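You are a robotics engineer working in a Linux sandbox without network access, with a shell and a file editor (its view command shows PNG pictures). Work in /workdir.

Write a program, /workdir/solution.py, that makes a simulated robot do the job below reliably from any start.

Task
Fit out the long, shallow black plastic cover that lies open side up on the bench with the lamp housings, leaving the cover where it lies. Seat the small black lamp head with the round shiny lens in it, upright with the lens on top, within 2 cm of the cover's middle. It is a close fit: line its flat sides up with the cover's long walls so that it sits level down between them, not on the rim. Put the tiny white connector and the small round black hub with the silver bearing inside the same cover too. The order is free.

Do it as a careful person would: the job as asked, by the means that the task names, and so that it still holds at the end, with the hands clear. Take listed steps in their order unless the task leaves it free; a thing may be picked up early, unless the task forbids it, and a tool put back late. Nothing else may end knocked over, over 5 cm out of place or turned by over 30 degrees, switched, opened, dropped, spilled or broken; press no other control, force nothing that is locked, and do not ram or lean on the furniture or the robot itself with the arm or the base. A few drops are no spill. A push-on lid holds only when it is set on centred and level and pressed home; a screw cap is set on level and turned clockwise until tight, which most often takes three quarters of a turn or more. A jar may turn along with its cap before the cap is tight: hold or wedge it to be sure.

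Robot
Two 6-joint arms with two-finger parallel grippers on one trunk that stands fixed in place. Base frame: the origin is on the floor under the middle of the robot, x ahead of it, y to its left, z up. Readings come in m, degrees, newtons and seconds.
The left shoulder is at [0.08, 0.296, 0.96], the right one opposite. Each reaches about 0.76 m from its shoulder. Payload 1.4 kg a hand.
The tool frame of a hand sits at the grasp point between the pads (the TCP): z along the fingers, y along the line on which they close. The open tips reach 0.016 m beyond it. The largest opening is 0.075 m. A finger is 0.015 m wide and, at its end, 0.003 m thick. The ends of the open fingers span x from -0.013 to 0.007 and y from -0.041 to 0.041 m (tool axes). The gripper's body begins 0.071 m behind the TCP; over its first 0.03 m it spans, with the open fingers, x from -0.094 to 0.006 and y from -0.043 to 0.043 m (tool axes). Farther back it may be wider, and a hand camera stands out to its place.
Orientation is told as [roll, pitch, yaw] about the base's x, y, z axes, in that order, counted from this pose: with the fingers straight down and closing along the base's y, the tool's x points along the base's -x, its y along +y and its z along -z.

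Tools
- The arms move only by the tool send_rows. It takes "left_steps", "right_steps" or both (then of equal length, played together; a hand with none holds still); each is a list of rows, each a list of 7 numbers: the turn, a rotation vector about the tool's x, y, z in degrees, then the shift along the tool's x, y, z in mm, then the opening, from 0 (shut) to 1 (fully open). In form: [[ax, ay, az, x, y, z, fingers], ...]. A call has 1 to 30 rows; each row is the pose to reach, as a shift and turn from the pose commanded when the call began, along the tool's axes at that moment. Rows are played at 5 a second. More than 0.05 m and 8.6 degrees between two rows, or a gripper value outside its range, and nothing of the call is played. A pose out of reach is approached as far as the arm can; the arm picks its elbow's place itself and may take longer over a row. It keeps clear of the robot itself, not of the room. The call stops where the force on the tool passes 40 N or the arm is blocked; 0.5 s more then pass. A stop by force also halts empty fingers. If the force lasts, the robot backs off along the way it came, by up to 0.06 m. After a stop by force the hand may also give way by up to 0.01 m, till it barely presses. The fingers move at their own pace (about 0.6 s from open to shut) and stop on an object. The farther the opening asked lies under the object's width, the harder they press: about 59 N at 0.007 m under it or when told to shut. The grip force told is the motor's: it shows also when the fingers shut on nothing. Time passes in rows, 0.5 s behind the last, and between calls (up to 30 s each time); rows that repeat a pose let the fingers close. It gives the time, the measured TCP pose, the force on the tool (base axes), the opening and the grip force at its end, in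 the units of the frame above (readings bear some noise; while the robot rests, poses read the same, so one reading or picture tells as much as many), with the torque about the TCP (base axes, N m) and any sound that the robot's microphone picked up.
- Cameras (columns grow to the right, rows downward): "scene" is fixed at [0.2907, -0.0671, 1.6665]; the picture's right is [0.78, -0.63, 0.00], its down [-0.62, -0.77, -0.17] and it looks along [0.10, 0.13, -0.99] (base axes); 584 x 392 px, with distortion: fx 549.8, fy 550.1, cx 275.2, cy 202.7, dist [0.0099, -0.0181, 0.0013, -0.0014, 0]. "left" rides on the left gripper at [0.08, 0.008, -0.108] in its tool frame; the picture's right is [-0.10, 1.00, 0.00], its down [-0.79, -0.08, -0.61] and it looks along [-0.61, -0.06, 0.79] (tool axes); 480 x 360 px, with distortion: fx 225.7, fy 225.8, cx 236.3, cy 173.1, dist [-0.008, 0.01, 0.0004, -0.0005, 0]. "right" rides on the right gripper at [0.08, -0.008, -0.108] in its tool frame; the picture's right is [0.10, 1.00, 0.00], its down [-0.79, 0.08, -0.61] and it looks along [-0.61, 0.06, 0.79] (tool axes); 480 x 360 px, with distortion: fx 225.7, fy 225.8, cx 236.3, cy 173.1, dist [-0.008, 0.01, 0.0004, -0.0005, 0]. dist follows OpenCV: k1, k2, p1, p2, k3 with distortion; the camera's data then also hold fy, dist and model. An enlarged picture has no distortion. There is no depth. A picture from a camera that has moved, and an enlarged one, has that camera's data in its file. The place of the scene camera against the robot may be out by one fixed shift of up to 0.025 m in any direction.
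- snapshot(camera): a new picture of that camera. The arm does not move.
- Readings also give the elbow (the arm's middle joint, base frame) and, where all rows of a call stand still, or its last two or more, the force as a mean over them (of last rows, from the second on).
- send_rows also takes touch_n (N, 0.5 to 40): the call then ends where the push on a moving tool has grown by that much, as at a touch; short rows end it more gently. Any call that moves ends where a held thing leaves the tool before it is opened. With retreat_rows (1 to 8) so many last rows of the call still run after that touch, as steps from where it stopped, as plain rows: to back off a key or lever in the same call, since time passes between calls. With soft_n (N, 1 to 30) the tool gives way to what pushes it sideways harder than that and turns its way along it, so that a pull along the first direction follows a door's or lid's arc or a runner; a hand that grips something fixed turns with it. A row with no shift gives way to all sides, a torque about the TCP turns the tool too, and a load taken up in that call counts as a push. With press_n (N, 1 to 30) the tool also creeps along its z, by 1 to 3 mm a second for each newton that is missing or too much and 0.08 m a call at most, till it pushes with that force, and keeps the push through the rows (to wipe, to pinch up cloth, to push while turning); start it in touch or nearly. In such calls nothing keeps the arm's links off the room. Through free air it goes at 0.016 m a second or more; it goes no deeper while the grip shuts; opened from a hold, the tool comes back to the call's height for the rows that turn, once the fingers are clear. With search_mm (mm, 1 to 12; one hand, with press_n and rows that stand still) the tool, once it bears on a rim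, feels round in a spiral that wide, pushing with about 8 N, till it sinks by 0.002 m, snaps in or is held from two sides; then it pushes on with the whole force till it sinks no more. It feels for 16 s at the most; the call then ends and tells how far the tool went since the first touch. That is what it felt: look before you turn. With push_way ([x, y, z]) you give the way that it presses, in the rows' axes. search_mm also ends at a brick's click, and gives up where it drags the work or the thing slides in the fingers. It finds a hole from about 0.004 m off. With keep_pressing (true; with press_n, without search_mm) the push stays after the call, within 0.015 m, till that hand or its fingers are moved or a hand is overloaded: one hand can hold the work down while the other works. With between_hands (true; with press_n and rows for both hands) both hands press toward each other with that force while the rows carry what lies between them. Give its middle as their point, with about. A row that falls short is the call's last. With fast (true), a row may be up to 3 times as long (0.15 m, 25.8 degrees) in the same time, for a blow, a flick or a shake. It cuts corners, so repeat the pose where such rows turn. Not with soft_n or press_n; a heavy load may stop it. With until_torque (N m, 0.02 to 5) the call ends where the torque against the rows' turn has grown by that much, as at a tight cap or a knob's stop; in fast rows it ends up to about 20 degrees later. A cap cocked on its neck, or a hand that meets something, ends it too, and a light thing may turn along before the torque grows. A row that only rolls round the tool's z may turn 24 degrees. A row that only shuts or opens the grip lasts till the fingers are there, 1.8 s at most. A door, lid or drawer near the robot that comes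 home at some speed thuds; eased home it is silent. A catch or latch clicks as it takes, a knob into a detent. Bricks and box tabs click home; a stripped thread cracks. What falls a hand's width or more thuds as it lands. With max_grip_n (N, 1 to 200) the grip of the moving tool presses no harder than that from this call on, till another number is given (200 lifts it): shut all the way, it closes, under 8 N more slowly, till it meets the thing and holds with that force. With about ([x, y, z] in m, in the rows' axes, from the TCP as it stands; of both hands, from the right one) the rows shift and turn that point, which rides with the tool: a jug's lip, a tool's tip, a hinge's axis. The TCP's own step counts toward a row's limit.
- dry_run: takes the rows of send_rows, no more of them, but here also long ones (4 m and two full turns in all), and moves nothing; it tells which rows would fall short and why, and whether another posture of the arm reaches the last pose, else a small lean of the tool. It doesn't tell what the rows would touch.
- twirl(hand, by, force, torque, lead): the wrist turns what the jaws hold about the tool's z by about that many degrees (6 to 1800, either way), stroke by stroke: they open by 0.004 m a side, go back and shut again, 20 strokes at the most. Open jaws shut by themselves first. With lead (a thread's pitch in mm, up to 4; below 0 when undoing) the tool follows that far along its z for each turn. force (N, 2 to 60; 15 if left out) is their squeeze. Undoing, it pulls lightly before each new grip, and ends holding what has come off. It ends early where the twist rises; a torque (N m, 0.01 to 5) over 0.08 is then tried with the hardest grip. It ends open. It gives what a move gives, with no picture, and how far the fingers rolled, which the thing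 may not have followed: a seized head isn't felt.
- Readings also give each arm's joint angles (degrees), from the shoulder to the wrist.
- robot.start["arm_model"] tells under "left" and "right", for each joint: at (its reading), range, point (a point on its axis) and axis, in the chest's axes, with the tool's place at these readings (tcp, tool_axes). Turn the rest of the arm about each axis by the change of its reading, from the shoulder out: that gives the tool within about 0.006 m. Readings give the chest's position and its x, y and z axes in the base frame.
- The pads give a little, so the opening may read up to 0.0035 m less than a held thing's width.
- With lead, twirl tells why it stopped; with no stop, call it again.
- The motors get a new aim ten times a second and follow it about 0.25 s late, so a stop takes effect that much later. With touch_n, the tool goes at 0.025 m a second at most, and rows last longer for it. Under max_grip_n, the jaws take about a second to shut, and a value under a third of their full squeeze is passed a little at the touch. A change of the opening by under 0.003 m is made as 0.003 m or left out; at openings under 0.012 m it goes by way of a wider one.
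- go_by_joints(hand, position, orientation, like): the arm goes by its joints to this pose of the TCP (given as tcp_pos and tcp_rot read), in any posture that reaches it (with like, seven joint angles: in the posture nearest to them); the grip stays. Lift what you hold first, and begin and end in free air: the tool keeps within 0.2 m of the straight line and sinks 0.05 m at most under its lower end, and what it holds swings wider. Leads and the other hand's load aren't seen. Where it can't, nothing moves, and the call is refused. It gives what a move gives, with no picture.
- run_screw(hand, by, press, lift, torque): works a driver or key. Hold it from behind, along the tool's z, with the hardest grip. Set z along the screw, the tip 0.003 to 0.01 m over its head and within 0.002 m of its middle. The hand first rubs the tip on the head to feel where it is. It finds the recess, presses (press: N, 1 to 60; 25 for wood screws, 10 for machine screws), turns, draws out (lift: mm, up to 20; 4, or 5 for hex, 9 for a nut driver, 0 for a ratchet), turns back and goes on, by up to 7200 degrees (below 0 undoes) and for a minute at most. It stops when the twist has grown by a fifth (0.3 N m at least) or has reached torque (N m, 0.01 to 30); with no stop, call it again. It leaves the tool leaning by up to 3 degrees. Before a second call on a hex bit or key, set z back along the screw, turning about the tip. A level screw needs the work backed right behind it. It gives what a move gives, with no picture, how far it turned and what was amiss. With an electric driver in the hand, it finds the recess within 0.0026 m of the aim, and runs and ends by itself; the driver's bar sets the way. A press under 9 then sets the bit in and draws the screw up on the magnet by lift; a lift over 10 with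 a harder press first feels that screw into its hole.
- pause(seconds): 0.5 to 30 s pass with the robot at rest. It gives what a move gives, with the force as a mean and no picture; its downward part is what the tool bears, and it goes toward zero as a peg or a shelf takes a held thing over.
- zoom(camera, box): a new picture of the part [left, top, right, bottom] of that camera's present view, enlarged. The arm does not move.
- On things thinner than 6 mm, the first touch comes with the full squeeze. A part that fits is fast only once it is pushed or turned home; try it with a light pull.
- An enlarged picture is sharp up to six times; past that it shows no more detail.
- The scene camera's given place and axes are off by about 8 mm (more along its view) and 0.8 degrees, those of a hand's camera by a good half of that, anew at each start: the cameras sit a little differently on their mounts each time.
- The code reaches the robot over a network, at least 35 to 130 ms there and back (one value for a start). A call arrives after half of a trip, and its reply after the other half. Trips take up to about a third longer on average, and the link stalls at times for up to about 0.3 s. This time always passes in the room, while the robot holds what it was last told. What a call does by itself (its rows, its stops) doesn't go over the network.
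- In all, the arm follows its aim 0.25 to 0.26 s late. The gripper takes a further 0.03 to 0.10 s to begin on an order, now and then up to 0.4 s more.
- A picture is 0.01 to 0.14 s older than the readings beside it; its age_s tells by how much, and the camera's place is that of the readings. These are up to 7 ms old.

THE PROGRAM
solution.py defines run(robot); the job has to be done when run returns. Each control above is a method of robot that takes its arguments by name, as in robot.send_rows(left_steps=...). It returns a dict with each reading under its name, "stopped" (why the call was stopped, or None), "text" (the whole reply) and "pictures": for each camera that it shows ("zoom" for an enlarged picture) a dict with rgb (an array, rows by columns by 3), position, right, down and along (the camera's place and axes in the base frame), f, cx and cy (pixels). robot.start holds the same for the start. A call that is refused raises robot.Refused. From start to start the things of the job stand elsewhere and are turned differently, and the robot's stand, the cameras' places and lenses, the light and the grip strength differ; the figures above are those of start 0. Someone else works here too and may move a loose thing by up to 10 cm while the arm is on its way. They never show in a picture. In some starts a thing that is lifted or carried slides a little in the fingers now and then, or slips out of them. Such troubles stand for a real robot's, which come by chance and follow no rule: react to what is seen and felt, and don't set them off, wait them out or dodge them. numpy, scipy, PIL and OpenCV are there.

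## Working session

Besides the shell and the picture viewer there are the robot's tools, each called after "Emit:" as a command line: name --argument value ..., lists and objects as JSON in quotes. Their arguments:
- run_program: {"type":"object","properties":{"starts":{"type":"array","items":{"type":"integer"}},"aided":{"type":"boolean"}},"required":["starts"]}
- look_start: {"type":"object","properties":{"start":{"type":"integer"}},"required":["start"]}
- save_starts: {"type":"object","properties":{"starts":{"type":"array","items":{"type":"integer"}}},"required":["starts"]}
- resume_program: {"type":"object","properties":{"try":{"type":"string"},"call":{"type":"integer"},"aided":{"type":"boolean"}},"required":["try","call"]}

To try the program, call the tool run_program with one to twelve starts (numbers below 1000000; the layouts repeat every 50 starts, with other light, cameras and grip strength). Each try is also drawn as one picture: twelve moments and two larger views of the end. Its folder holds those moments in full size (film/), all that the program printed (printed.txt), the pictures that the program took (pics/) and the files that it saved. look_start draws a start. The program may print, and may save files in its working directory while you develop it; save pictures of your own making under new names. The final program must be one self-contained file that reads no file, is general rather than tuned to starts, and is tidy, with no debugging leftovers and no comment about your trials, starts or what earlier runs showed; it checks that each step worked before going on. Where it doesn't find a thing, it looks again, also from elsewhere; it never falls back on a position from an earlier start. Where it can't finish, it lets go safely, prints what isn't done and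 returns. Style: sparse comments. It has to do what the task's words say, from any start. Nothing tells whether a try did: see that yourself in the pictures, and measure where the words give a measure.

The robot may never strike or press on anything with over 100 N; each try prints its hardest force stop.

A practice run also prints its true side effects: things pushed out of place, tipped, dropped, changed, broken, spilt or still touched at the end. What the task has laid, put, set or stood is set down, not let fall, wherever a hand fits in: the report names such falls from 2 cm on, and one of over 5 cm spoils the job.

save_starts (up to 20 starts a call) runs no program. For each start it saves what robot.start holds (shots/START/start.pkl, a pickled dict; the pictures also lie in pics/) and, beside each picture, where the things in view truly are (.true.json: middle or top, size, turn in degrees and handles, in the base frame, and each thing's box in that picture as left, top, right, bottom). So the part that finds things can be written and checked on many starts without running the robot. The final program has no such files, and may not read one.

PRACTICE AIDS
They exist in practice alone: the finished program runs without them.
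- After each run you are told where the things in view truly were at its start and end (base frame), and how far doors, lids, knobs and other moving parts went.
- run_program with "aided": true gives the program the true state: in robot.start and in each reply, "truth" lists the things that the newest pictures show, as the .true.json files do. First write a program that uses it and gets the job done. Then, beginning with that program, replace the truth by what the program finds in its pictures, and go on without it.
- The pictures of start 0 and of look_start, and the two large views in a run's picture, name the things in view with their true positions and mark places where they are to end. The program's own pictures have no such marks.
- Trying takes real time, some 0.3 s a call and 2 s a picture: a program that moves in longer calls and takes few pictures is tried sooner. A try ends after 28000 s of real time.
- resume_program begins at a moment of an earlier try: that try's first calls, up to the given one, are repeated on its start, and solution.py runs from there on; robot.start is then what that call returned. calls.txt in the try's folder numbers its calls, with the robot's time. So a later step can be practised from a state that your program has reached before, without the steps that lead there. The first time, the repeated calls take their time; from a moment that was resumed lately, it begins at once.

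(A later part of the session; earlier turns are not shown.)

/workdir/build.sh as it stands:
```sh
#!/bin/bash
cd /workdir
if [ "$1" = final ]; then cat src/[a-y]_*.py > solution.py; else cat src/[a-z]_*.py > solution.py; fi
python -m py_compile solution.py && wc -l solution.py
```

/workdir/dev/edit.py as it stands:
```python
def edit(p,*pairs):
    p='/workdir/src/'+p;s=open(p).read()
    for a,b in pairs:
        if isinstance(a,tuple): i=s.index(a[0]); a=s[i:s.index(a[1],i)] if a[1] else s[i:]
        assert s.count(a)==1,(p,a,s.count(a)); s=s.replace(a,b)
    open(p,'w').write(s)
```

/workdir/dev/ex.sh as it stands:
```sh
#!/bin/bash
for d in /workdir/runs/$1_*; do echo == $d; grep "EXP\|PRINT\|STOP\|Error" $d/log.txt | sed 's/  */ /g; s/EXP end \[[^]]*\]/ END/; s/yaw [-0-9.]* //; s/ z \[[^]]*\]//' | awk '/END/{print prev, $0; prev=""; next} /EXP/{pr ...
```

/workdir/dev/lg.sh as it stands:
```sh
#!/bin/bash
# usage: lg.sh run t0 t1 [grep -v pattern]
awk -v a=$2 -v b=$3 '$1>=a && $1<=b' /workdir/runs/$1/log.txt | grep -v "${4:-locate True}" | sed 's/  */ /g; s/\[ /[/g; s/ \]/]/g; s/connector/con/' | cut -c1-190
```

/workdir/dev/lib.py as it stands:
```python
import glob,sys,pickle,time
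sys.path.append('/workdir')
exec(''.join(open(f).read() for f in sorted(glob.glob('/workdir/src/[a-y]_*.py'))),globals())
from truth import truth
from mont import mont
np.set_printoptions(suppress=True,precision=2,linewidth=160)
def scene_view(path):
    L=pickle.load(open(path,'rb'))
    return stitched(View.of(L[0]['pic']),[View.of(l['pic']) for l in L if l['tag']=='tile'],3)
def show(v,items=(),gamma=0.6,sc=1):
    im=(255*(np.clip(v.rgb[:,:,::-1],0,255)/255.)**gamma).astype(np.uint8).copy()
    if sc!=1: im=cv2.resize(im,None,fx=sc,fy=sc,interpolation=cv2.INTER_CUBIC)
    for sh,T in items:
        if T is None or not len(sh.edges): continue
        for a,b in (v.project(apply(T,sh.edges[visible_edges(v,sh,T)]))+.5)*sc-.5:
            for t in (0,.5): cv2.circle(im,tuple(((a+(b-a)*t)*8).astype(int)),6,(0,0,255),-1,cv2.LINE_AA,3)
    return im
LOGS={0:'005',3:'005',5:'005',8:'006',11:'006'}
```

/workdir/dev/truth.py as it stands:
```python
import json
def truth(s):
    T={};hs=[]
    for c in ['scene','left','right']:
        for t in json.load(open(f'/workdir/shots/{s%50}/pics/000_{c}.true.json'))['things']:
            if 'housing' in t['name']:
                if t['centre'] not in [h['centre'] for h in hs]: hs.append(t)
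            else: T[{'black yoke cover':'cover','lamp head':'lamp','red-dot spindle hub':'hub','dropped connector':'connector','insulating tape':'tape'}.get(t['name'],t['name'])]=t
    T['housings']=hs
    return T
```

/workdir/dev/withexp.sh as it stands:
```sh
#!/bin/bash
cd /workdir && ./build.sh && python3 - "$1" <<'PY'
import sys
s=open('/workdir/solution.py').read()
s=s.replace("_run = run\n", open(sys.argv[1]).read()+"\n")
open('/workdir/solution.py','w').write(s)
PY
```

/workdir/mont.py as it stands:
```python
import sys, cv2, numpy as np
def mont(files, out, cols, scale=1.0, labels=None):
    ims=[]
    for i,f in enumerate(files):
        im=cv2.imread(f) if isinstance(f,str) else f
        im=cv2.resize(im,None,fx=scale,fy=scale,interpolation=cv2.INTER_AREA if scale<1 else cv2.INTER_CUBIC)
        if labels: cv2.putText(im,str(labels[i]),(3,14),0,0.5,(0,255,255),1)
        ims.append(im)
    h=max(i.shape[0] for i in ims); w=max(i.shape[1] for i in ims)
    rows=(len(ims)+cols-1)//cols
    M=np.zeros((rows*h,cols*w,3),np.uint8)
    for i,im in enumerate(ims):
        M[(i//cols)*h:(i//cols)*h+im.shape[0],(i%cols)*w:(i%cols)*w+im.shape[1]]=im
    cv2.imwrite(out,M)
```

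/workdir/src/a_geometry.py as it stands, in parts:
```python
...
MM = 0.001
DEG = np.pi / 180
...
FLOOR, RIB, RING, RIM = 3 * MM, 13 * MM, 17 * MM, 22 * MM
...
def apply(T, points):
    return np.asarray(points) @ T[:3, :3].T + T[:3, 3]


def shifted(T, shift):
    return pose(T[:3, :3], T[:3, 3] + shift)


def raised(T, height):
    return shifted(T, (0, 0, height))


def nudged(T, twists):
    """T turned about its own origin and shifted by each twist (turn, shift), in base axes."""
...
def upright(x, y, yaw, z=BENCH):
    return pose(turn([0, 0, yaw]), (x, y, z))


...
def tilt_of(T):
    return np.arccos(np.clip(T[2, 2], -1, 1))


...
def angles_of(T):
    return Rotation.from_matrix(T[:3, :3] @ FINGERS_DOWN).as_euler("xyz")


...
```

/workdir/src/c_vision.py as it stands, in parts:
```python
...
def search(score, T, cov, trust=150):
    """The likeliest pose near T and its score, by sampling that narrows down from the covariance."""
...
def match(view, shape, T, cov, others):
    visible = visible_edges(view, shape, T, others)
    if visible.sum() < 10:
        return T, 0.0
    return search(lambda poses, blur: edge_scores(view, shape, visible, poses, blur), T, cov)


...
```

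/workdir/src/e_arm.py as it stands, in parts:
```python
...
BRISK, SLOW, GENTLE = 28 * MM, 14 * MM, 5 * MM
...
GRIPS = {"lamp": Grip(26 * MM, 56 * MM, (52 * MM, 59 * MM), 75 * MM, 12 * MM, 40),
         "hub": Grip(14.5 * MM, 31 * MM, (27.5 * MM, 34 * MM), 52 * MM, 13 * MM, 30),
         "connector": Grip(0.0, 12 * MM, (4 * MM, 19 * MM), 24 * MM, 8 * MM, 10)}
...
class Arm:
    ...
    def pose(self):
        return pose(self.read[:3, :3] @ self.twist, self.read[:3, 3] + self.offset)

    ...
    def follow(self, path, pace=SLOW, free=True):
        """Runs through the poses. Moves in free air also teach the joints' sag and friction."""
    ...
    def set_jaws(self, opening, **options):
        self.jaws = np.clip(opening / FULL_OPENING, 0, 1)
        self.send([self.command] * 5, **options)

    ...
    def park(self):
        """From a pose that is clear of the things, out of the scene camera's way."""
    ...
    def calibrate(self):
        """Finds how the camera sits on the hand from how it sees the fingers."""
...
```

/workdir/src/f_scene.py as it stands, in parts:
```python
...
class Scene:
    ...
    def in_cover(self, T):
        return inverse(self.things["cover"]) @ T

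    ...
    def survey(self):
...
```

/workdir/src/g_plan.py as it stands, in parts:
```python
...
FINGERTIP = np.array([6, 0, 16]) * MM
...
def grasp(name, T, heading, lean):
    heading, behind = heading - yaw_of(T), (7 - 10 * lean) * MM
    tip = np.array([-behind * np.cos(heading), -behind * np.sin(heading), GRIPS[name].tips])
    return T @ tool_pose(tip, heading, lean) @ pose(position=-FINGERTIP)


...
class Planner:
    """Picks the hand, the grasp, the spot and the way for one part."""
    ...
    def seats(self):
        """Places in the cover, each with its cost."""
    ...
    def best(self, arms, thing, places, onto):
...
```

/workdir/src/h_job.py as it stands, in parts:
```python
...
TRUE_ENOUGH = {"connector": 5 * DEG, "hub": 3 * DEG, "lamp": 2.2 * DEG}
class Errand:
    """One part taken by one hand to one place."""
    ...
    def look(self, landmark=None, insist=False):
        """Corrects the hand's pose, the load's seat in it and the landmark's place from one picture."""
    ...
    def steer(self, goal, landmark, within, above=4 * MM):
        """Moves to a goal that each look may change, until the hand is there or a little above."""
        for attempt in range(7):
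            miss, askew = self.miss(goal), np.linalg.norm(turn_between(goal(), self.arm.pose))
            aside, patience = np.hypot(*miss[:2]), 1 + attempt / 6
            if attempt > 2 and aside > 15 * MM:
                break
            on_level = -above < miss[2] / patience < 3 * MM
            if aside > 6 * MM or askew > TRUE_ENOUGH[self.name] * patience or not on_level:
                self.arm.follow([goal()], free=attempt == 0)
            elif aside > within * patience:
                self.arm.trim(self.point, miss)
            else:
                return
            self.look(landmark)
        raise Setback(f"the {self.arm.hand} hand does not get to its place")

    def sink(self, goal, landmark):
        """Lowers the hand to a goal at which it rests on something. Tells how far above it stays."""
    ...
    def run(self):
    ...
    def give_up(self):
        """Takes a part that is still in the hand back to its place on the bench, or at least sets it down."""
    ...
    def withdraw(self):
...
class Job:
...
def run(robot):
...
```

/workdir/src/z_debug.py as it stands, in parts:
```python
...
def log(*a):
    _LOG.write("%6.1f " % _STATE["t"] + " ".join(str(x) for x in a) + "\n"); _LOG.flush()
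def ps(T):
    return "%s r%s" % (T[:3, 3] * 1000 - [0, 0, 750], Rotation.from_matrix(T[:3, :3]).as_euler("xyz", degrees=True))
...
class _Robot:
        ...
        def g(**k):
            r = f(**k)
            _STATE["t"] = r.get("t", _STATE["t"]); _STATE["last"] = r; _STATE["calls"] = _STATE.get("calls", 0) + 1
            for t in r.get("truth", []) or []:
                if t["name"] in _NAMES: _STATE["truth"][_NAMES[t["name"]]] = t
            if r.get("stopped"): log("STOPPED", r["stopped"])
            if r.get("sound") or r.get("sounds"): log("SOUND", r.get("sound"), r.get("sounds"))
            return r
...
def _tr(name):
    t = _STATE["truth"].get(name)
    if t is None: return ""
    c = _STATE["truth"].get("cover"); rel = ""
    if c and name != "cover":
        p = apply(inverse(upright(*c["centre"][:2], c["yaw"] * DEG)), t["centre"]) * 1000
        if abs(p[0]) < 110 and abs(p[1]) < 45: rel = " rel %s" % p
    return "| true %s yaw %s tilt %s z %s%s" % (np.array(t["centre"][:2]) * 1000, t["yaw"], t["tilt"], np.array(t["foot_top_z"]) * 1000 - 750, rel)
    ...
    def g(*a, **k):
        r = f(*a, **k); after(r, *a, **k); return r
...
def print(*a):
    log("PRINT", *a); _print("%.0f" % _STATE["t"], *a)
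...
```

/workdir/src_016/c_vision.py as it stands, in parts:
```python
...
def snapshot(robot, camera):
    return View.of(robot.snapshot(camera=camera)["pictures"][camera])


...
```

```bash
cd /workdir && dev/lg.sh 026_start12 50 131 "NOTHING" | grep -v "grip\|fit.* lamp" | cut -c1-170 | head -90
```

```text
 51.1 jaws 0 0.0556 35.3
 51.1 locate True -1 shift [0. 0.2 -0.4] turn [-0.3 0.1 0.1] sd [0.2 0.2 0.2 0.3 0.4 0.4]
 53.3 move #48 l [501.9 217.7 81.2] r[0. -30. 51.6] miss [-1.7 0.2 -3.1] [0.1 0.7 -0.1] open 55.6 F [0.7, 0.2, -3.0]
 53.3 locate True -1 shift [-0. -0.1 -0.7] turn [-0. 0.2 -0.1] sd [0.2 0.2 0.2 0.5 0.6 0.5]
 55.8 move #51 l [432.8 168.8 81.2] r[0. -30. 30.3] miss [-1.4 -0.5 -1.7] [0. 0.4 0.] open 55.6 F [3.6, -2.3, -1.8]
 55.8 locate True -1 shift [1. 4.3 -0.1] turn [-0.4 0.3 0.4] sd [0.2 0.2 0.2 0.4 0.6 0.5]
 58.5 move #54 l [438.9 90.5 81.2] r[0. -30. 1.8] miss [-2. -0.4 -3.9] [0.2 0.5 -0.1] open 55.6 F [-1.4, 1.3, -0.5]
 58.5 locate True -1 shift [0.5 2.4 0.5] turn [-0.4 0.8 -0.] sd [0.2 0.2 0.2 0.5 0.4 0.5]
 61.2 move #57 l [446. 12.2 90.] r[0. -30. -26.7] miss [-0.7 1.6 -1.7] [0.2 0.2 0.2] open 55.6 F [-4.1, 2.9, -1.5]
 61.2 locate True -1 shift [1.5 2. 0.5] turn [-0.3 1. -0.] sd [0.2 0.2 0.2 0.5 0.6 0.7]
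 63.9 move #60 l [454.1 -66.7 90.] r[0. -30. -55.2] miss [-0.6 -0.3 -1.2] [0.1 0.2 -0.1] open 55.6 F [-8.1, 7.6, -1.4]
 63.9 locate True -1 shift [2. 1.1 -1.1] turn [-0. 1.1 0.2] sd [0.4 0.3 0.2 0.7 1.1 1.2]
 63.9 locate True -1 shift [0.1 -0.1 -0.1] turn [-0. 0. 0.] sd [0.3 0.3 0.2 0.6 0.8 0.9]
 63.9 fit #18 cover 0.68 [452.7 -65.5 -1.1] r[0.1 0. -55.6] moved [-0.5 -0. -1.1] | true [454. -74.] yaw -55.0 tilt 0 z [0. 22.]
 66.4 move #65 l [456.8 -64.6 83.9] r[-4.6 -29.9 -53.2] miss [0.5 0.6 1.2] [0.1 -0.3 0.2] open 55.6 F [0.0, -0.5, 1.1]
 66.4 locate True -1 shift [-2. -1.6 -0.4] turn [0.1 0. -0.3] sd [0.3 0.3 0.2 0.6 0.8 0.9]
 66.4 fit #21 cover 0.68 [452.2 -65.5 -0.8] r[0.1 0.1 -55.5] moved [-0.9 -0. -0.8] | true [454. -74.] yaw -55.0 tilt 0 z [0. 22.]
 68.5 trim [1.2 1. -1.3]
 68.5 locate True -1 shift [-0.5 -1. -0.5] turn [0.1 0. 0.] sd [0.3 0.3 0.2 0.6 0.8 0.8]
 68.5 fit #24 cover 0.80 [452.8 -66.2 -0.6] r[0.1 -0. -55.4] moved [-0.3 -0.7 -0.6] | true [454. -74.] yaw -55.0 tilt 0 z [0. 22.]
 70.0 trim [1. -1.4 0.9]
 70.0 locate True -1 shift [0. 0.1 -1.2] turn [0. -0.1 -0.] sd [0.3 0.3 0.2 0.6 0.7 0.8]
 70.0 fit #27 cover 0.81 [453. -66.2 -0.7] r[0.1 0. -55.2] moved [-0.1 -0.7 -0.7] | true [454. -74.] yaw -55.0 tilt 0 z [0. 22.]
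 72.5 move #74 l [456.6 -65.3 68.9] r[-4.1 -29.8 -53.1] miss [-0.9 1.9 1.6] [-0. 0.2 -0.] open 55.6 F [-0.5, 0.5, 0.4]
 72.5 locate True -1 shift [-0.1 -0.7 -0.9] turn [-0. -0.2 0.1] sd [0.3 0.2 0.2 0.5 0.6 0.7]
 72.5 fit #30 cover 0.65 [453.3 -66.2 -0.2] r[0. -0. -55.4] moved [0.2 -0.8 -0.2] | true [454. -74.] yaw -55.0 tilt 0 z [0. 22.]
 74.4 trim [-4.9 -5.6 -5.2]
 74.4 locate True -1 shift [-0.1 0. -0.5] turn [0.1 -0.1 0.1] sd [0.3 0.2 0.2 0.5 0.6 0.7]
 74.4 fit #33 cover 0.73 [452.4 -66.4 -0.6] r[0. -0. -55.8] moved [-0.7 -0.9 -0.6] | true [453. -74.] yaw -55.0 tilt 0 z [0. 22.]
 76.4 move #80 l [451.5 -68.7 63.3] r[-5.4 -29.9 -53.] miss [0.3 1.9 1.7] [0.3 0. 0.] open 55.6 F [1.2, 0.3, 1.7]
 76.4 locate True -1 shift [0.8 1.5 0.7] turn [0.1 0.1 -0.] sd [0.3 0.2 0.2 0.5 0.6 0.7]
 76.4 fit #36 cover 0.74 [451.3 -65.2 -0.7] r[-0. 0.2 -55.3] moved [-1.8 0.3 -0.7] | true [453. -74.] yaw -55.0 tilt 0 z [0. 22.]
 78.9 move #83 l [448. -67.1 56.5] r[-5.3 -29.7 -52.9] miss [4.9 0.1 8.6] [-0.3 -0.6 0.2] open 55.6 F [4.6, -1.0, 4.9]
 78.9 locate True -1 shift [-0.2 0.5 -0.5] turn [0.1 0. 0.1] sd [0.2 0.2 0.2 0.5 0.6 0.7]
 78.9 fit #39 cover 0.69 [451.9 -66. -0.5] r[0. 0. -55.4] moved [-1.3 -0.5 -0.5] | true [453. -74.] yaw -55.0 tilt 0 z [0. 22.]
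 78.9 sink short 4.5
 80.6 trim [-5.7 -1.2 -4.5]
 80.6 locate True -1 shift [-0.1 0.1 -0.2] turn [0.1 -0.1 -0.2] sd [0.2 0.2 0.2 0.5 0.6 0.7]
 80.6 fit #42 cover 0.72 [451. -65.1 -0.8] r[0. 0.2 -55.4] moved [-2.1 0.3 -0.8] | true [453. -74.] yaw -55.0 tilt 0 z [0. 22.]
 83.4 jaws 0.0676 0.0676 0.1
 83.4 LETGO lamp [9.2 -1.8 18.3] r[-4.2 -0.8 -0.1] | true [450. -81.] yaw -55.0 tilt 11 z [7. 73.] rel [4. -6.5 40.]
 83.4 locate True -1 shift [-0.1 -0.1 -0.6] turn [0.1 0.3 -0.2] sd [0.2 0.2 0.2 0.5 0.6 0.6]
 83.4 EXP 4 7 near held t6 y-1.2 | open t11 y-6.5 seen 11.6 (0.68) yaw -0.2 along [453. -74.] yaw -55.0 
 86.1 jaws 0 0.0588 32.8
 86.1 locate True -1 shift [-0.7 -0.6 -0.7] turn [0.2 -0.2 0.3] sd [0.2 0.2 0.2 0.5 0.6 0.6]
 88.6 move #97 l [446. -68.5 76.] r[-6. -30.1 -53.] miss [-2.1 2.9 -7.6] [0.6 0.5 0.1] open 57.8 F [-0.3, -0.4, -2.8]
 88.6 locate True -1 shift [-0.6 -0.4 -0.8] turn [0. 0.3 -0.1] sd [0.3 0.2 0.2 0.5 0.6 0.6]
 88.6 fit #48 cover 0.69 [448.9 -66.1 -0.6] r[-0.1 0.2 -55.5] moved [-3.1 -0.8 -0.6] | true [452. -75.] yaw -55.0 tilt 0 z [0. 22.]
 91.0 move #100 l [451.7 -61.9 80.3] r[-4.6 -29.9 -53.] miss [0.8 -0.5 1.9] [0. -0.3 -0.1] open 57.8 F [-0.1, -1.4, -2.9]
 91.0 locate True -1 shift [-1.5 -2.6 -0.5] turn [-0.1 0.3 -0.7] sd [0.3 0.2 0.2 0.6 0.8 0.8]
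 91.0 fit #51 cover 0.63 [449.8 -66.4 -0.2] r[-0.1 0. -55.5] moved [-2.2 -1.1 -0.2] | true [452. -75.] yaw -55.0 tilt 0 z [0. 22.]
 92.7 trim [1.8 3.3 -1.4]
 92.7 locate True -1 shift [-0.2 0.1 -0.6] turn [-0.1 -0. -0.1] sd [0.3 0.2 0.2 0.5 0.7 0.8]
 92.7 fit #54 cover 0.62 [449.8 -66.6 -0.5] r[-0.1 0. -55.5] moved [-2.2 -1.3 -0.5] | true [452. -75.] yaw -55.0 tilt 0 z [0. 22.]
 95.1 move #106 l [451.8 -62.3 65.3] r[-4. -29.9 -53.5] miss [1.7 0.5 3.6] [0.2 -0.4 0.2] open 57.8 F [-0.3, 0.4, 0.7]
 95.1 locate True -1 shift [-0.3 0.2 0.8] turn [0. 0. -0.2] sd [0.3 0.2 0.2 0.5 0.7 0.7]
 95.1 fit #57 cover 0.66 [450.4 -66.2 -0.2] r[-0.1 0.1 -55.1] moved [-1.6 -0.9 -0.2] | true [452. -75.] yaw -55.0 tilt 0 z [0. 22.]
 96.9 trim [-1.7 -0.7 -4.6]
 96.9 locate True -1 shift [-0.5 -0.2 -0.5] turn [0. -0.1 -0.] sd [0.2 0.2 0.2 0.5 0.6 0.7]
 96.9 fit #60 cover 0.63 [449.7 -65.5 -0.7] r[-0.1 0.1 -55.] moved [-2.3 -0.2 -0.7] | true [452. -75.] yaw -55.0 tilt 0 z [0. 22.]
 99.1 move #112 l [451.1 -61.6 59.8] r[-3.5 -30.4 -53.7] miss [1.9 -2.8 9.4] [-0.4 -0.5 -0.2] open 57.8 F [4.5, -3.2, 3.6]
 99.1 locate True -1 shift [0.2 1.3 0.2] turn [0. 0.2 0.1] sd [0.3 0.2 0.2 0.5 0.6 0.7]
 99.1 fit #63 cover 0.60 [450.1 -65.6 -0.7] r[0. 0.2 -54.7] moved [-1.9 -0.2 -0.7] | true [452. -75.] yaw -55.0 tilt 0 z [0. 22.]
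 99.1 fit #64 cover 0.66 [451.2 -64.8 -0.6] r[0.1 0.1 -52.3] moved [-0.8 0.6 -0.6] | true [452. -75.] yaw -55.0 tilt 0 z [0. 22.]
 101.6 move #115 l [451.6 -60.4 57.2] r[-3.6 -31. -53.8] miss [5.9 -3.7 12.6] [-1. -0.9 0.4] open 57.6 F [2.6, -3.1, 5.4]
 101.6 locate True -1 shift [-0.4 -1.2 -0.5] turn [0. 0.1 -0.2] sd [0.3 0.2 0.2 0.5 0.6 0.7]
 101.6 fit #67 cover 0.62 [450.4 -65.7 -0.1] r[-0.1 0.1 -55.1] moved [-1.6 -0.4 -0.1] | true [452. -75.] yaw -55.0 tilt 0 z [0. 22.]
 101.6 fit #68 cover 0.64 [449.4 -63.8 -0.7] r[0.1 -0.1 -54.] moved [-2.6 1.5 -0.7] | true [452. -75.] yaw -55.0 tilt 0 z [0. 22.]
 101.6 sink short 8.3
 103.5 move #118 l [452.4 -61.6 80.3] r[-4.6 -29.9 -52.7] miss [1.5 2. 2.] [0.1 -0. -0.] open 57.6 F [-1.9, 2.0, -2.4]
 103.5 locate True -1 shift [-0.8 -1.5 -0.3] turn [0.3 0.4 0.1] sd [0.3 0.2 0.2 0.5 0.7 0.7]
 103.5 fit #71 cover 0.63 [450. -66.2 -0.7] r[-0. 0.1 -55.2] moved [-2. -0.9 -0.7] | true [452. -76.] yaw -55.0 tilt 0 z [0. 22.]
 105.3 trim [-1.4 -1.8 -1.6]
 105.3 locate True -1 shift [-0.8 -0.1 -1.] turn [0. -0.1 0.] sd [0.3 0.2 0.2 0.5 0.7 0.7]
 105.3 fit #74 cover 0.65 [449.6 -66.2 -0.6] r[-0.1 0.1 -55.4] moved [-2.4 -0.8 -0.6] | true [452. -76.] yaw -55.0 tilt 0 z [0. 22.]
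 107.5 move #124 l [452.3 -61.7 65.3] r[-5.1 -29.8 -52.2] miss [0.6 -1.8 4.9] [-0.5 -0.5 -0.1] open 57.6 F [0.2, 0.6, 1.5]
 107.5 locate True -1 shift [0. 0.8 0.6] turn [0.1 -0.1 0.1] sd [0.3 0.2 0.2 0.5 0.6 0.7]
 107.5 fit #77 cover 0.62 [450.5 -65.9 -0.6] r[-0. 0.1 -54.8] moved [-1.5 -0.6 -0.6] | true [452. -76.] yaw -55.0 tilt 0 z [0. 22.]
 107.5 fit #78 cover 0.68 [451.3 -64.7 -0.3] r[0.1 -0. -52.2] moved [-0.7 0.7 -0.3] | true [452. -76.] yaw -55.0 tilt 0 z [0. 22.]
 109.2 trim [-0.5 2.5 -5.8]
 109.2 locate True -1 shift [0.4 -0.4 -0.6] turn [-0.1 0. -0.1] sd [0.3 0.2 0.2 0.5 0.6 0.7]
 109.2 fit #81 cover 0.61 [450.3 -66.5 -0.1] r[-0.1 0. -55.3] moved [-1.7 -1.2 -0.1] | true [452. -76.] yaw -55.0 tilt 0 z [0. 22.]
 109.2 fit #82 cover 0.62 [449.9 -67.1 -0.1] r[-0. 0. -56.] moved [-2.1 -1.8 -0.1] | true [452. -76.] yaw -55.0 tilt 0 z [0. 22.]
 111.6 move #130 l [452.2 -61.6 59.7] r[-4.9 -30.5 -52.4] miss [4.8 -5.1 10.] [-1.1 -1.3 0.1] open 57.6 F [3.9, -2.1, 4.0]
 111.6 locate True -1 shift [0.2 0.8 -0.4] turn [-0.1 0.1 -0.1] sd [0.3 0.2 0.2 0.5 0.7 0.7]
 111.6 fit #85 cover 0.64 [450.5 -65.6 -0.6] r[-0. 0.1 -54.8] moved [-1.5 -0.2 -0.6] | true [452. -76.] yaw -55.0 tilt 0 z [0. 22.]
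 114.0 move #133 l [451.2 -59.9 56.9] r[-4.6 -32.3 -52.6] miss [5.7 -4.7 14.] [-1.4 -1.7 0.] open 57.6 F [5.2, -4.2, 1.6]
 114.0 locate True -1 shift [-1.1 -0.3 -0.9] turn [0. 0.1 -0.1] sd [0.3 0.2 0.2 0.5 0.6 0.7]
 114.0 fit #88 cover 0.63 [450.5 -65.9 -0.6] r[-0. 0.1 -55.] moved [-1.5 -0.6 -0.6] | true [452. -76.] yaw -55.0 tilt 0 z [0. 22.]
 114.0 sink short 9.9
```

```bash
cd /workdir && grep -h -B0 " jaws 0 0.05" runs/0{19,20,21,24,25}_*/log.txt | awk '{print $4}' | sort | uniq -c | tr '\n' ';'; python3 - <<'EOF'
import sys; sys.path.append('dev')
from edit import edit
edit('h_job.py',
 ('''            if aside > 6 * MM or askew > TRUE_ENOUGH[self.name] * patience or not on_level:
''','''            if aside > 6 * MM or (attempt < 3 and askew > TRUE_ENOUGH[self.name]) or not on_level:
'''))
EOF
cat > /tmp/exp.py <<'EOF'

def _run(robot):
    import re
    job = Job(robot)
    for arm in job.arms:
        arm.park(); arm.calibrate()
    job.scene.survey()
    for k, (roll, depth, force) in enumerate([(6, 14, 8), (9, 13, 8), (6, 14, 4), (9, 13, 4), (6, 14, 15), (9, 13, 15)]):
        def let_go(self):
            arm, scene = self.arm, self.scene
            seq = []
            def rec(tag):
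                robot.snapshot(camera=arm.hand)
                t = _tr("lamp"); seq.append("%s t%s y%s" % (tag, re.search(r"tilt (\d+)", t).group(1), re.search(r"rel \[(.*)\]", t).group(1).split()[1]))
            rec("held")
            scene.things[self.name] = arm.pose @ arm.grip
            arm.load = None
            arm.set_jaws(67 * MM); rec("open")
            x, y, _ = scene.in_cover(scene.things["lamp"])[:3, 3]
            side = np.sign(y)
            hand = scene.in_cover(arm.pose)
            _, pitch, yaw = angles_of(hand)
            if abs(np.cos(yaw)) > 0.7:
                heading = round(yaw / np.pi) * np.pi
                frame = nudged(upright(x, side * 6.8 * MM, 0, RIM), (side * roll * DEG, 0, 0, 0, 0, 0))
                def goal(z):
                    return lambda: scene.things["cover"] @ shifted(frame @ grasp("lamp", upright(0, 0, 0, depth * MM - RIM - GRIPS["lamp"].tips), heading, -pitch), (0, 0, z))
                self.look("cover")
                self.steer(goal(16 * MM), "cover", 1.2 * MM); rec("above")
                short = self.sink(goal(0), "cover"); rec("down %.1f/%.1f" % (short * 1000, scene.in_cover(pose(position=apply(arm.pose, FINGERTIP)))[1, 3] * side * 1000))
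                arm.set_jaws(0, max_grip_n=force); rec("shut %.1f" % (arm.opening * 1000))
                arm.set_jaws(66 * MM); rec("open")
                arm.follow([raised(arm.pose, 16 * MM)], GENTLE, free=False); rec("up")
                arm.set_jaws(75 * MM); rec("wide")
            log("EXP", roll, depth, force, " | ".join(seq))
        Errand.let_go = let_go
        planner = Planner(job.scene, "lamp")
        planner.seats = lambda: [(0, job.scene.things["cover"] @ upright(6 * MM, 0, 0, RIB))]
        errand = Errand(job.scene, planner.best(job.arms, job.scene.things["lamp"], planner.seats(), "cover"))
        try:
            errand.run()
        except Setback as e:
            print(e); errand.give_up()
        errand.withdraw(); job.scene.survey()
        log("EXP end", ps(raised(job.scene.in_cover(job.scene.things["lamp"]), .75)), _tr("lamp").split("]", 1)[1], "cover", _tr("cover").split("]")[0][7:])
EOF
dev/withexp.sh /tmp/exp.py
```

```text
    105 ;      1 0.0554;     12 0.0555;      6 0.0556;     46 0.0557;     13 0.0558;      3 0.0559;      2 0.056;      1 0.0561;      1 0.0563;      1 0.0566;      1 0.0571;      1 0.058;      2 0.0582;      2 0.0583;      5 0.0585;      2 0.0586;      1 0.0587;      2 0.0589;      1 0.059;      2 0.0594;      1 0.0596;1679 solution.py
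```

Emit:
run_program --starts '[10,6,34,32]' --aided true

```text
start 10: the program ran to its end; ended at 101 s after 107 calls; force stops 0; side effects: yoke was pushed out of place; head is still touched; yoke is still touched; picture: runs/027_start10/film.png
truly, at the start (base frame, m): lamp head middle [0.451, 0.075, 0.778], turned -25.0 degrees; black yoke cover middle [0.535, -0.064, 0.761], turned 98.0 degrees; dropped connector middle [0.338, -0.07, 0.752], turned -131.0 degrees; red-dot spindle hub middle [0.479, 0.168, 0.761], turned 166.0 degrees; insulating tape middle [0.347, 0.148, 0.759], turned 45.0 degrees; red-dot hub bearing middle [0.479, 0.168, 0.775], slid to 0.0 (shut 0.0, open 0.007); black lamp housing middle [0.678, 0.131, 0.845], turned 31.0 degrees
truly, at the end (base frame, m): lamp head middle [0.274, 0.505, 1.028], turned 37.0 degrees; black yoke cover middle [0.261, 0.511, 1.0], turned -143.0 degrees; dropped connector middle [0.338, -0.07, 0.752], turned -131.0 degrees; red-dot spindle hub middle [0.479, 0.168, 0.761], turned 166.0 degrees; black lamp housing middle [0.595, 0.529, 0.845], turned 55.0 degrees; insulating tape middle [0.347, 0.148, 0.759], turned 45.0 degrees
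truly, parts that move: red-dot hub bearing slides from 0 (shut) to 7 (open) mm: 0 at the start, 0 to 0 on the way, 0 at the end
Traceback (most recent call last):
  File "solution.py", line 1718, in run
    _run(_Robot(robot))
    ~~~~^^^^^^^^^^^^^^^
  File "solution.py", line 1713, in _run
    log("EXP end", ps(raised(job.scene.in_cover(job.scene.things["lamp"]), .75)), _tr("lamp").split("]", 1)[1], "cover", _tr("cover").split("]")[0][7:])
                                                ~~~~~~~~~~~~~~~~^^^^^^^^
KeyError: 'lamp'

start 6: the program ran to its end; ended at 132 s after 133 calls; force stops 0; side effects: yoke was pushed out of place; head is still touched; yoke is still touched; picture: runs/027_start6/film.png
truly, at the start (base frame, m): lamp head middle [0.376, 0.021, 0.778], turned -39.0 degrees; black yoke cover middle [0.471, -0.038, 0.761], turned -133.0 degrees; dropped connector middle [0.411, 0.07, 0.753], turned -179.0 degrees; red-dot spindle hub middle [0.61, 0.105, 0.761], turned 8.0 degrees; insulating tape middle [0.382, 0.184, 0.759], turned 45.0 degrees; red-dot hub bearing middle [0.61, 0.105, 0.775], slid to 0.0 (shut 0.0, open 0.007); black lamp housing middle [0.713, 0.167, 0.845], turned 31.0 degrees
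truly, at the end (base frame, m): lamp head middle [0.275, -0.514, 1.022], turned -134.0 degrees; black yoke cover middle [0.272, -0.53, 0.995], turned 138.0 degrees; dropped connector middle [0.411, 0.07, 0.753], turned -179.0 degrees; red-dot spindle hub middle [0.61, 0.105, 0.761], turned 8.0 degrees; black lamp housing middle [0.63, 0.564, 0.845], turned 55.0 degrees; insulating tape middle [0.382, 0.184, 0.759], turned 45.0 degrees
truly, parts that move: red-dot hub bearing slides from 0 (shut) to 7 (open) mm: 0 at the start, 0 to 0 on the way, 0 at the end
47 the lamp is not where it was
Traceback (most recent call last):
  File "solution.py", line 1718, in run
    _run(_Robot(robot))
    ~~~~^^^^^^^^^^^^^^^
  File "solution.py", line 1713, in _run
    log("EXP end", ps(raised(job.scene.in_cover(job.scene.things["lamp"]), .75)), _tr("lamp").split("]", 1)[1], "cover", _tr("cover").split("]")[0][7:])
                                                ~~~~~~~~~~~~~~~~^^^^^^^^
KeyError: 'lamp'

start 34: the program ran to its end; ended at 176 s after 197 calls; force stops 0; side effects: yoke was pushed out of place; head is still touched; yoke is still touched; picture: runs/027_start34/film.png
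truly, at the start (base frame, m): lamp head middle [0.33, 0.09, 0.778], turned -132.0 degrees; black yoke cover middle [0.465, -0.113, 0.761], turned -45.0 degrees; dropped connector middle [0.378, 0.015, 0.753], turned -83.0 degrees; red-dot spindle hub middle [0.454, 0.15, 0.761], turned 108.0 degrees; insulating tape middle [0.382, 0.184, 0.759], turned 45.0 degrees; red-dot hub bearing middle [0.454, 0.15, 0.775], slid to 0.0 (shut 0.0, open 0.007); black lamp housing middle [0.713, 0.167, 0.845], turned 31.0 degrees
truly, at the end (base frame, m): lamp head middle [0.282, 0.502, 1.031], turned -127.0 degrees; black yoke cover middle [0.28, 0.485, 1.005], turned 53.0 degrees; dropped connector middle [0.378, 0.015, 0.753], turned -83.0 degrees; red-dot spindle hub middle [0.454, 0.15, 0.761], turned 108.0 degrees; black lamp housing middle [0.63, 0.564, 0.845], turned 55.0 degrees; insulating tape middle [0.382, 0.184, 0.759], turned 45.0 degrees
truly, parts that move: red-dot hub bearing slides from 0 (shut) to 7 (open) mm: 0 at the start, 0 to 0 on the way, 0 at the end
Traceback (most recent call last):
  File "solution.py", line 1718, in run
    _run(_Robot(robot))
    ~~~~^^^^^^^^^^^^^^^
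  File "solution.py", line 1713, in _run
    log("EXP end", ps(raised(job.scene.in_cover(job.scene.things["lamp"]), .75)), _tr("lamp").split("]", 1)[1], "cover", _tr("cover").split("]")[0][7:])
                             ~~~~~~~~~~~~~~~~~~^^^^^^^^^^^^^^^^^^^^^^^^^^
  File "solution.py", line 958, in in_cover
    return inverse(self.things["cover"]) @ T
                   ~~~~~~~~~~~^^^^^^^^^
KeyError: 'cover'

start 32: the program ran to its end; ended at 420 s after 521 calls; force stops 0; side effects: none; picture: runs/027_start32/film.png
truly, at the start (base frame, m): lamp head middle [0.518, 0.089, 0.778], turned -53.0 degrees; black yoke cover middle [0.658, -0.05, 0.761], turned 13.0 degrees; dropped connector middle [0.489, -0.072, 0.753], turned 48.0 degrees; red-dot spindle hub middle [0.561, 0.208, 0.761], turned 139.0 degrees; insulating tape middle [0.417, 0.148, 0.759], turned 45.0 degrees; red-dot hub bearing middle [0.561, 0.208, 0.775], slid to 0.0 (shut 0.0, open 0.007); black lamp housing middle [0.748, 0.131, 0.845], turned 31.0 degrees
truly, at the end (base frame, m): lamp head middle [0.662, -0.059, 0.791], turned -72.0 degrees; black yoke cover middle [0.654, -0.057, 0.761], turned 18.0 degrees; dropped connector middle [0.489, -0.072, 0.753], turned 48.0 degrees; red-dot spindle hub middle [0.561, 0.208, 0.761], turned 139.0 degrees; black lamp housing middle [0.665, 0.529, 0.845], turned 55.0 degrees
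truly, parts that move: red-dot hub bearing slides from 0 (shut) to 7 (open) mm: 0 at the start, 0 to 0 on the way, 0 at the end
215 the right hand does not get to its place
249 the right hand does not get to its place
```

```bash
cd /workdir && dev/ex.sh 027
```

```text
== /workdir/runs/027_start10
KeyError: 'lamp'
== /workdir/runs/027_start32
 100.1 EXP 6 14 8 held t5 y-0.8 | open t6 y-4.9 | above t6 y-4.9 | down 2.2/8.9 t7 y-6.9 | shut 59.1 t1 y-3.7 | open t5 y-5.7 | up t9 y-6.7 | wide t9 y-6.7  110.1  END r[ 8.7 -2.9 -0.9] tilt 9 rel [ 6.7 -6.7 40. ] cover [658. -51.
 170.7 EXP 9 13 8 held t4 y1.9 | open t3 y5. | above t3 y5. | down 3.6/8.9 t1 y4.8 | shut 59.1 t5 y1.6 | open t4 y1.6 | up t1 y4.5 | wide t11 y6.4  181.0  END r[ 2.1 -0. 1.2] tilt 20 rel [ 7.2 9.2 40. ] cover [653. -56.
 214.6 PRINT the right hand does not get to its place
  224.7  END r[-0.3 0.9 -0.7] tilt 14 rel [ 7.5 7. 40. ] cover [653. -56.
 249.2 PRINT the right hand does not get to its place
  259.2  END r[-14.6 -2.7 -0.1] tilt 17 rel [ 7.8 8. 40. ] cover [653. -56.
 333.5 EXP 6 14 15 held t4 y-1.9 | open t8 y-6.3 | above t9 y-6.3 | down 5.9/6.5 t9 y-6. | shut 58.5 t1 y-3.8 | open t2 y-4.7 | up t2 y-4.7 | wide t2 y-4.7  343.6  END r[ 1.5 -3.3 0.7] tilt 2 rel [ 1.6 -4.7 41. ] cover [653. -56.
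 409.4 EXP 9 13 15 held t4 y-2.5 | open t4 y-5.6 | above t3 y-4.7 | down 15.2/18.5 t3 y-4. | shut 56.8 t6 y-1.2 | open t1 y-4.4 | up t0 y-4.4 | wide t0 y-4.4  419.1  END r[ 1.9 -3.8 0.6] tilt 0 rel [ 7. -4.4 41. ] cover [654. -57.
== /workdir/runs/027_start34
 91.2 EXP 6 14 8 held t4 y2.1 | open t6 y4.9 | above t3 y4.9 | down -0.3/8.2 t3 y4.9 | shut 59.2 t1 y3.5 | open t8 y6.4 | up t9 y7.1 | wide t10 y7.1  101.2  END r[-9.6 -0.2 0.7] tilt 10 rel [ 7.1 7.1 40. ] cover [ 465. -112.
KeyError: 'cover'
== /workdir/runs/027_start6
 47.1 PRINT the lamp is not where it was
  57.4  END r[ 0. 0. -179.2] tilt 0 cover [471. -38.
KeyError: 'lamp'
```

```bash
cd /workdir && ./build.sh && cat > dev/ytop.py <<'EOF'
from lib import *
import re,glob,sys
rows=[]
for f in sorted(glob.glob('/workdir/runs/0*_start*/log.txt')):
    r=f.split('/')[3]
    if r<(sys.argv[1] if len(sys.argv)>1 else '019'): continue
    last=None
    for l in open(f):
        m=re.match(r'\s*[\d.]+\s+lamp \[.*?\] r\[.*?\] \[(.*?)\] r\[(.*?)\] \| true .* tilt (\d+) z \[(.*?)\] rel \[(.*?)\]',l)
        if m:
            p,e,t,z,rel=[np.array(g.split(),float) for g in m.groups()]
            T=pose(Rotation.from_euler('xyz',e,degrees=True).as_matrix(),p)
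            top=apply(T,(0,0,53))
            key=(t[0],round(top[1]))
            if key!=last: rows.append((t[0],abs(top[1]),tilt_of(T)/DEG,abs(rel[1]),z[0],p[2],r,l.split()[0]))
            last=key
rows.sort()
import collections
by=collections.defaultdict(list)
for r in rows: by[r[0]].append(r)
for t,v in by.items(): print('t%2d'%t,' '.join('%.1f/%.0f'%(r[1],r[2]) for r in v))
EOF
cd dev && python3 ytop.py
```

```text
1679 solution.py
t 0 3.6/4
t 1 3.5/3 3.5/9
t 2 4.4/2 5.1/4 5.6/2 6.4/2
t 3 4.8/1 4.9/3 6.0/3 6.4/5 6.9/3 7.6/3
t 4 5.8/2 7.6/4 7.6/4 7.6/4 8.0/5 8.1/4 8.2/4
t 5 7.1/4 7.6/4 7.6/5 7.8/4 8.1/5 8.2/4 8.2/6 8.3/7 8.5/6 8.7/6 8.9/4
t 6 7.4/4 7.5/6 7.5/6 8.2/7 8.4/5 8.5/5 9.0/7 9.5/5 9.6/3 9.8/4 10.2/4
t 7 7.5/6 7.8/6 8.0/7 9.1/6 9.2/8 9.6/8 9.6/6 9.9/7 9.9/8 9.9/8 10.1/8 10.3/5 10.4/8 10.6/5
t 8 8.5/6 10.0/6 10.1/7 10.1/9 10.2/9 10.8/7
t 9 9.4/9 10.3/9 10.4/9
t10 11.2/9 11.6/11 11.9/10
t11 10.7/11 11.0/6 11.2/9 11.2/11 11.3/10 11.3/10 11.9/11 12.1/10
t13 1.3/11 1.5/11 12.7/13 13.2/13
t14 2.5/1 13.2/14
t15 10.3/6
t16 0.0/14 11.0/12 15.0/8
t17 14.2/15 14.9/17
t18 15.1/18
t20 1.8/2 5.0/0 5.6/16 5.9/2 16.7/19 16.8/22 17.2/17
t22 18.5/20
t28 5.9/3
t29 22.6/28
```

```bash
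cd /workdir && dev/lg.sh 027_start32 170 226 "locate\|move\|option\|hub\|con " | cut -c1-200 | tail -42; grep -h "fit #-1 lamp" runs/02[0-7]_*/log.txt | grep rel | awk '{print $5}' | sort | uniq -c | tr '\n' ';'
```

```text
 170.7 jaws 0.075 0.075 0.0
 170.7 EXP 9 13 8 held t4 y1.9 | open t3 y5. | above t3 y5. | down 3.6/8.9 t1 y4.8 | shut 59.1 t5 y1.6 | open t4 y1.6 | up t1 y4.5 | wide t11 y6.4
 181.0 mosaic #98
 181.0 cover [655.6 -46. 0.] r[0. 0. 15.1] [0. -0. 0.] r[0. 0. 0.] | true [653. -56.] yaw 18.0 tilt 0 z [0. 22.]
 181.0 con [492.4 -66.1 0.1] r[0. 0. 47.4] [-162.7 23.3 0.1] r[0. 0. 32.3] | true [489. -72.] yaw 48.0 tilt 0 z [0. 6.]
 181.0 lamp [664.1 -43.6 11.7] r[2.1 -0. 16.4] [8.8 0.1 11.7] r[2.1 -0. 1.2] | true [657. -45.] yaw -72.0 tilt 20 z [4. 76.] rel [7.2 9.2 40.]
 181.0 EXP end [8.8 0.1 11.7] r[2.1 -0. 1.2] yaw -72.0 tilt 20 z [4. 76.] rel [7.2 9.2 40.] cover [653. -56.
 189.0 jaws 0.075 0.075 0.0
 214.6 PRINT the right hand does not get to its place
 224.7 mosaic #118
 224.7 cover [656.2 -49.5 0.] r[0. 0. 18.7] [0. 0. 0.] r[0. 0. 0.] | true [653. -56.] yaw 18.0 tilt 0 z [0. 22.]
 224.7 con [492.4 -66. 0.] r[0. 0. 48.2] [-160.4 36.9 0.] r[0. 0. 29.5] | true [489. -72.] yaw 48.0 tilt 0 z [0. 6.]
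 224.7 lamp [662.7 -45.1 12.1] r[-0.3 0.9 18.] [7.6 2.2 12.1] r[-0.3 0.9 -0.7] | true [658. -47.] yaw -74.0 tilt 14 z [6. 75.] rel [7.5 7. 40.]
 224.7 EXP end [7.6 2.2 12.1] r[-0.3 0.9 -0.7] yaw -74.0 tilt 14 z [6. 75.] rel [7.5 7. 40.] cover [653. -56.
      1 0.44;      1 0.49;      1 0.53;      2 0.54;      2 0.56;      1 0.59;      1 0.61;      2 0.62;      1 0.63;      2 0.67;      8 0.69;     13 0.70;     10 0.71;     13 0.72;     12 0.73;      6 0.74;     10 0.75;      2 0.76;      2 0.77;      3 0.78;      2 0.79;      2 0.80;      1 0.81;
```

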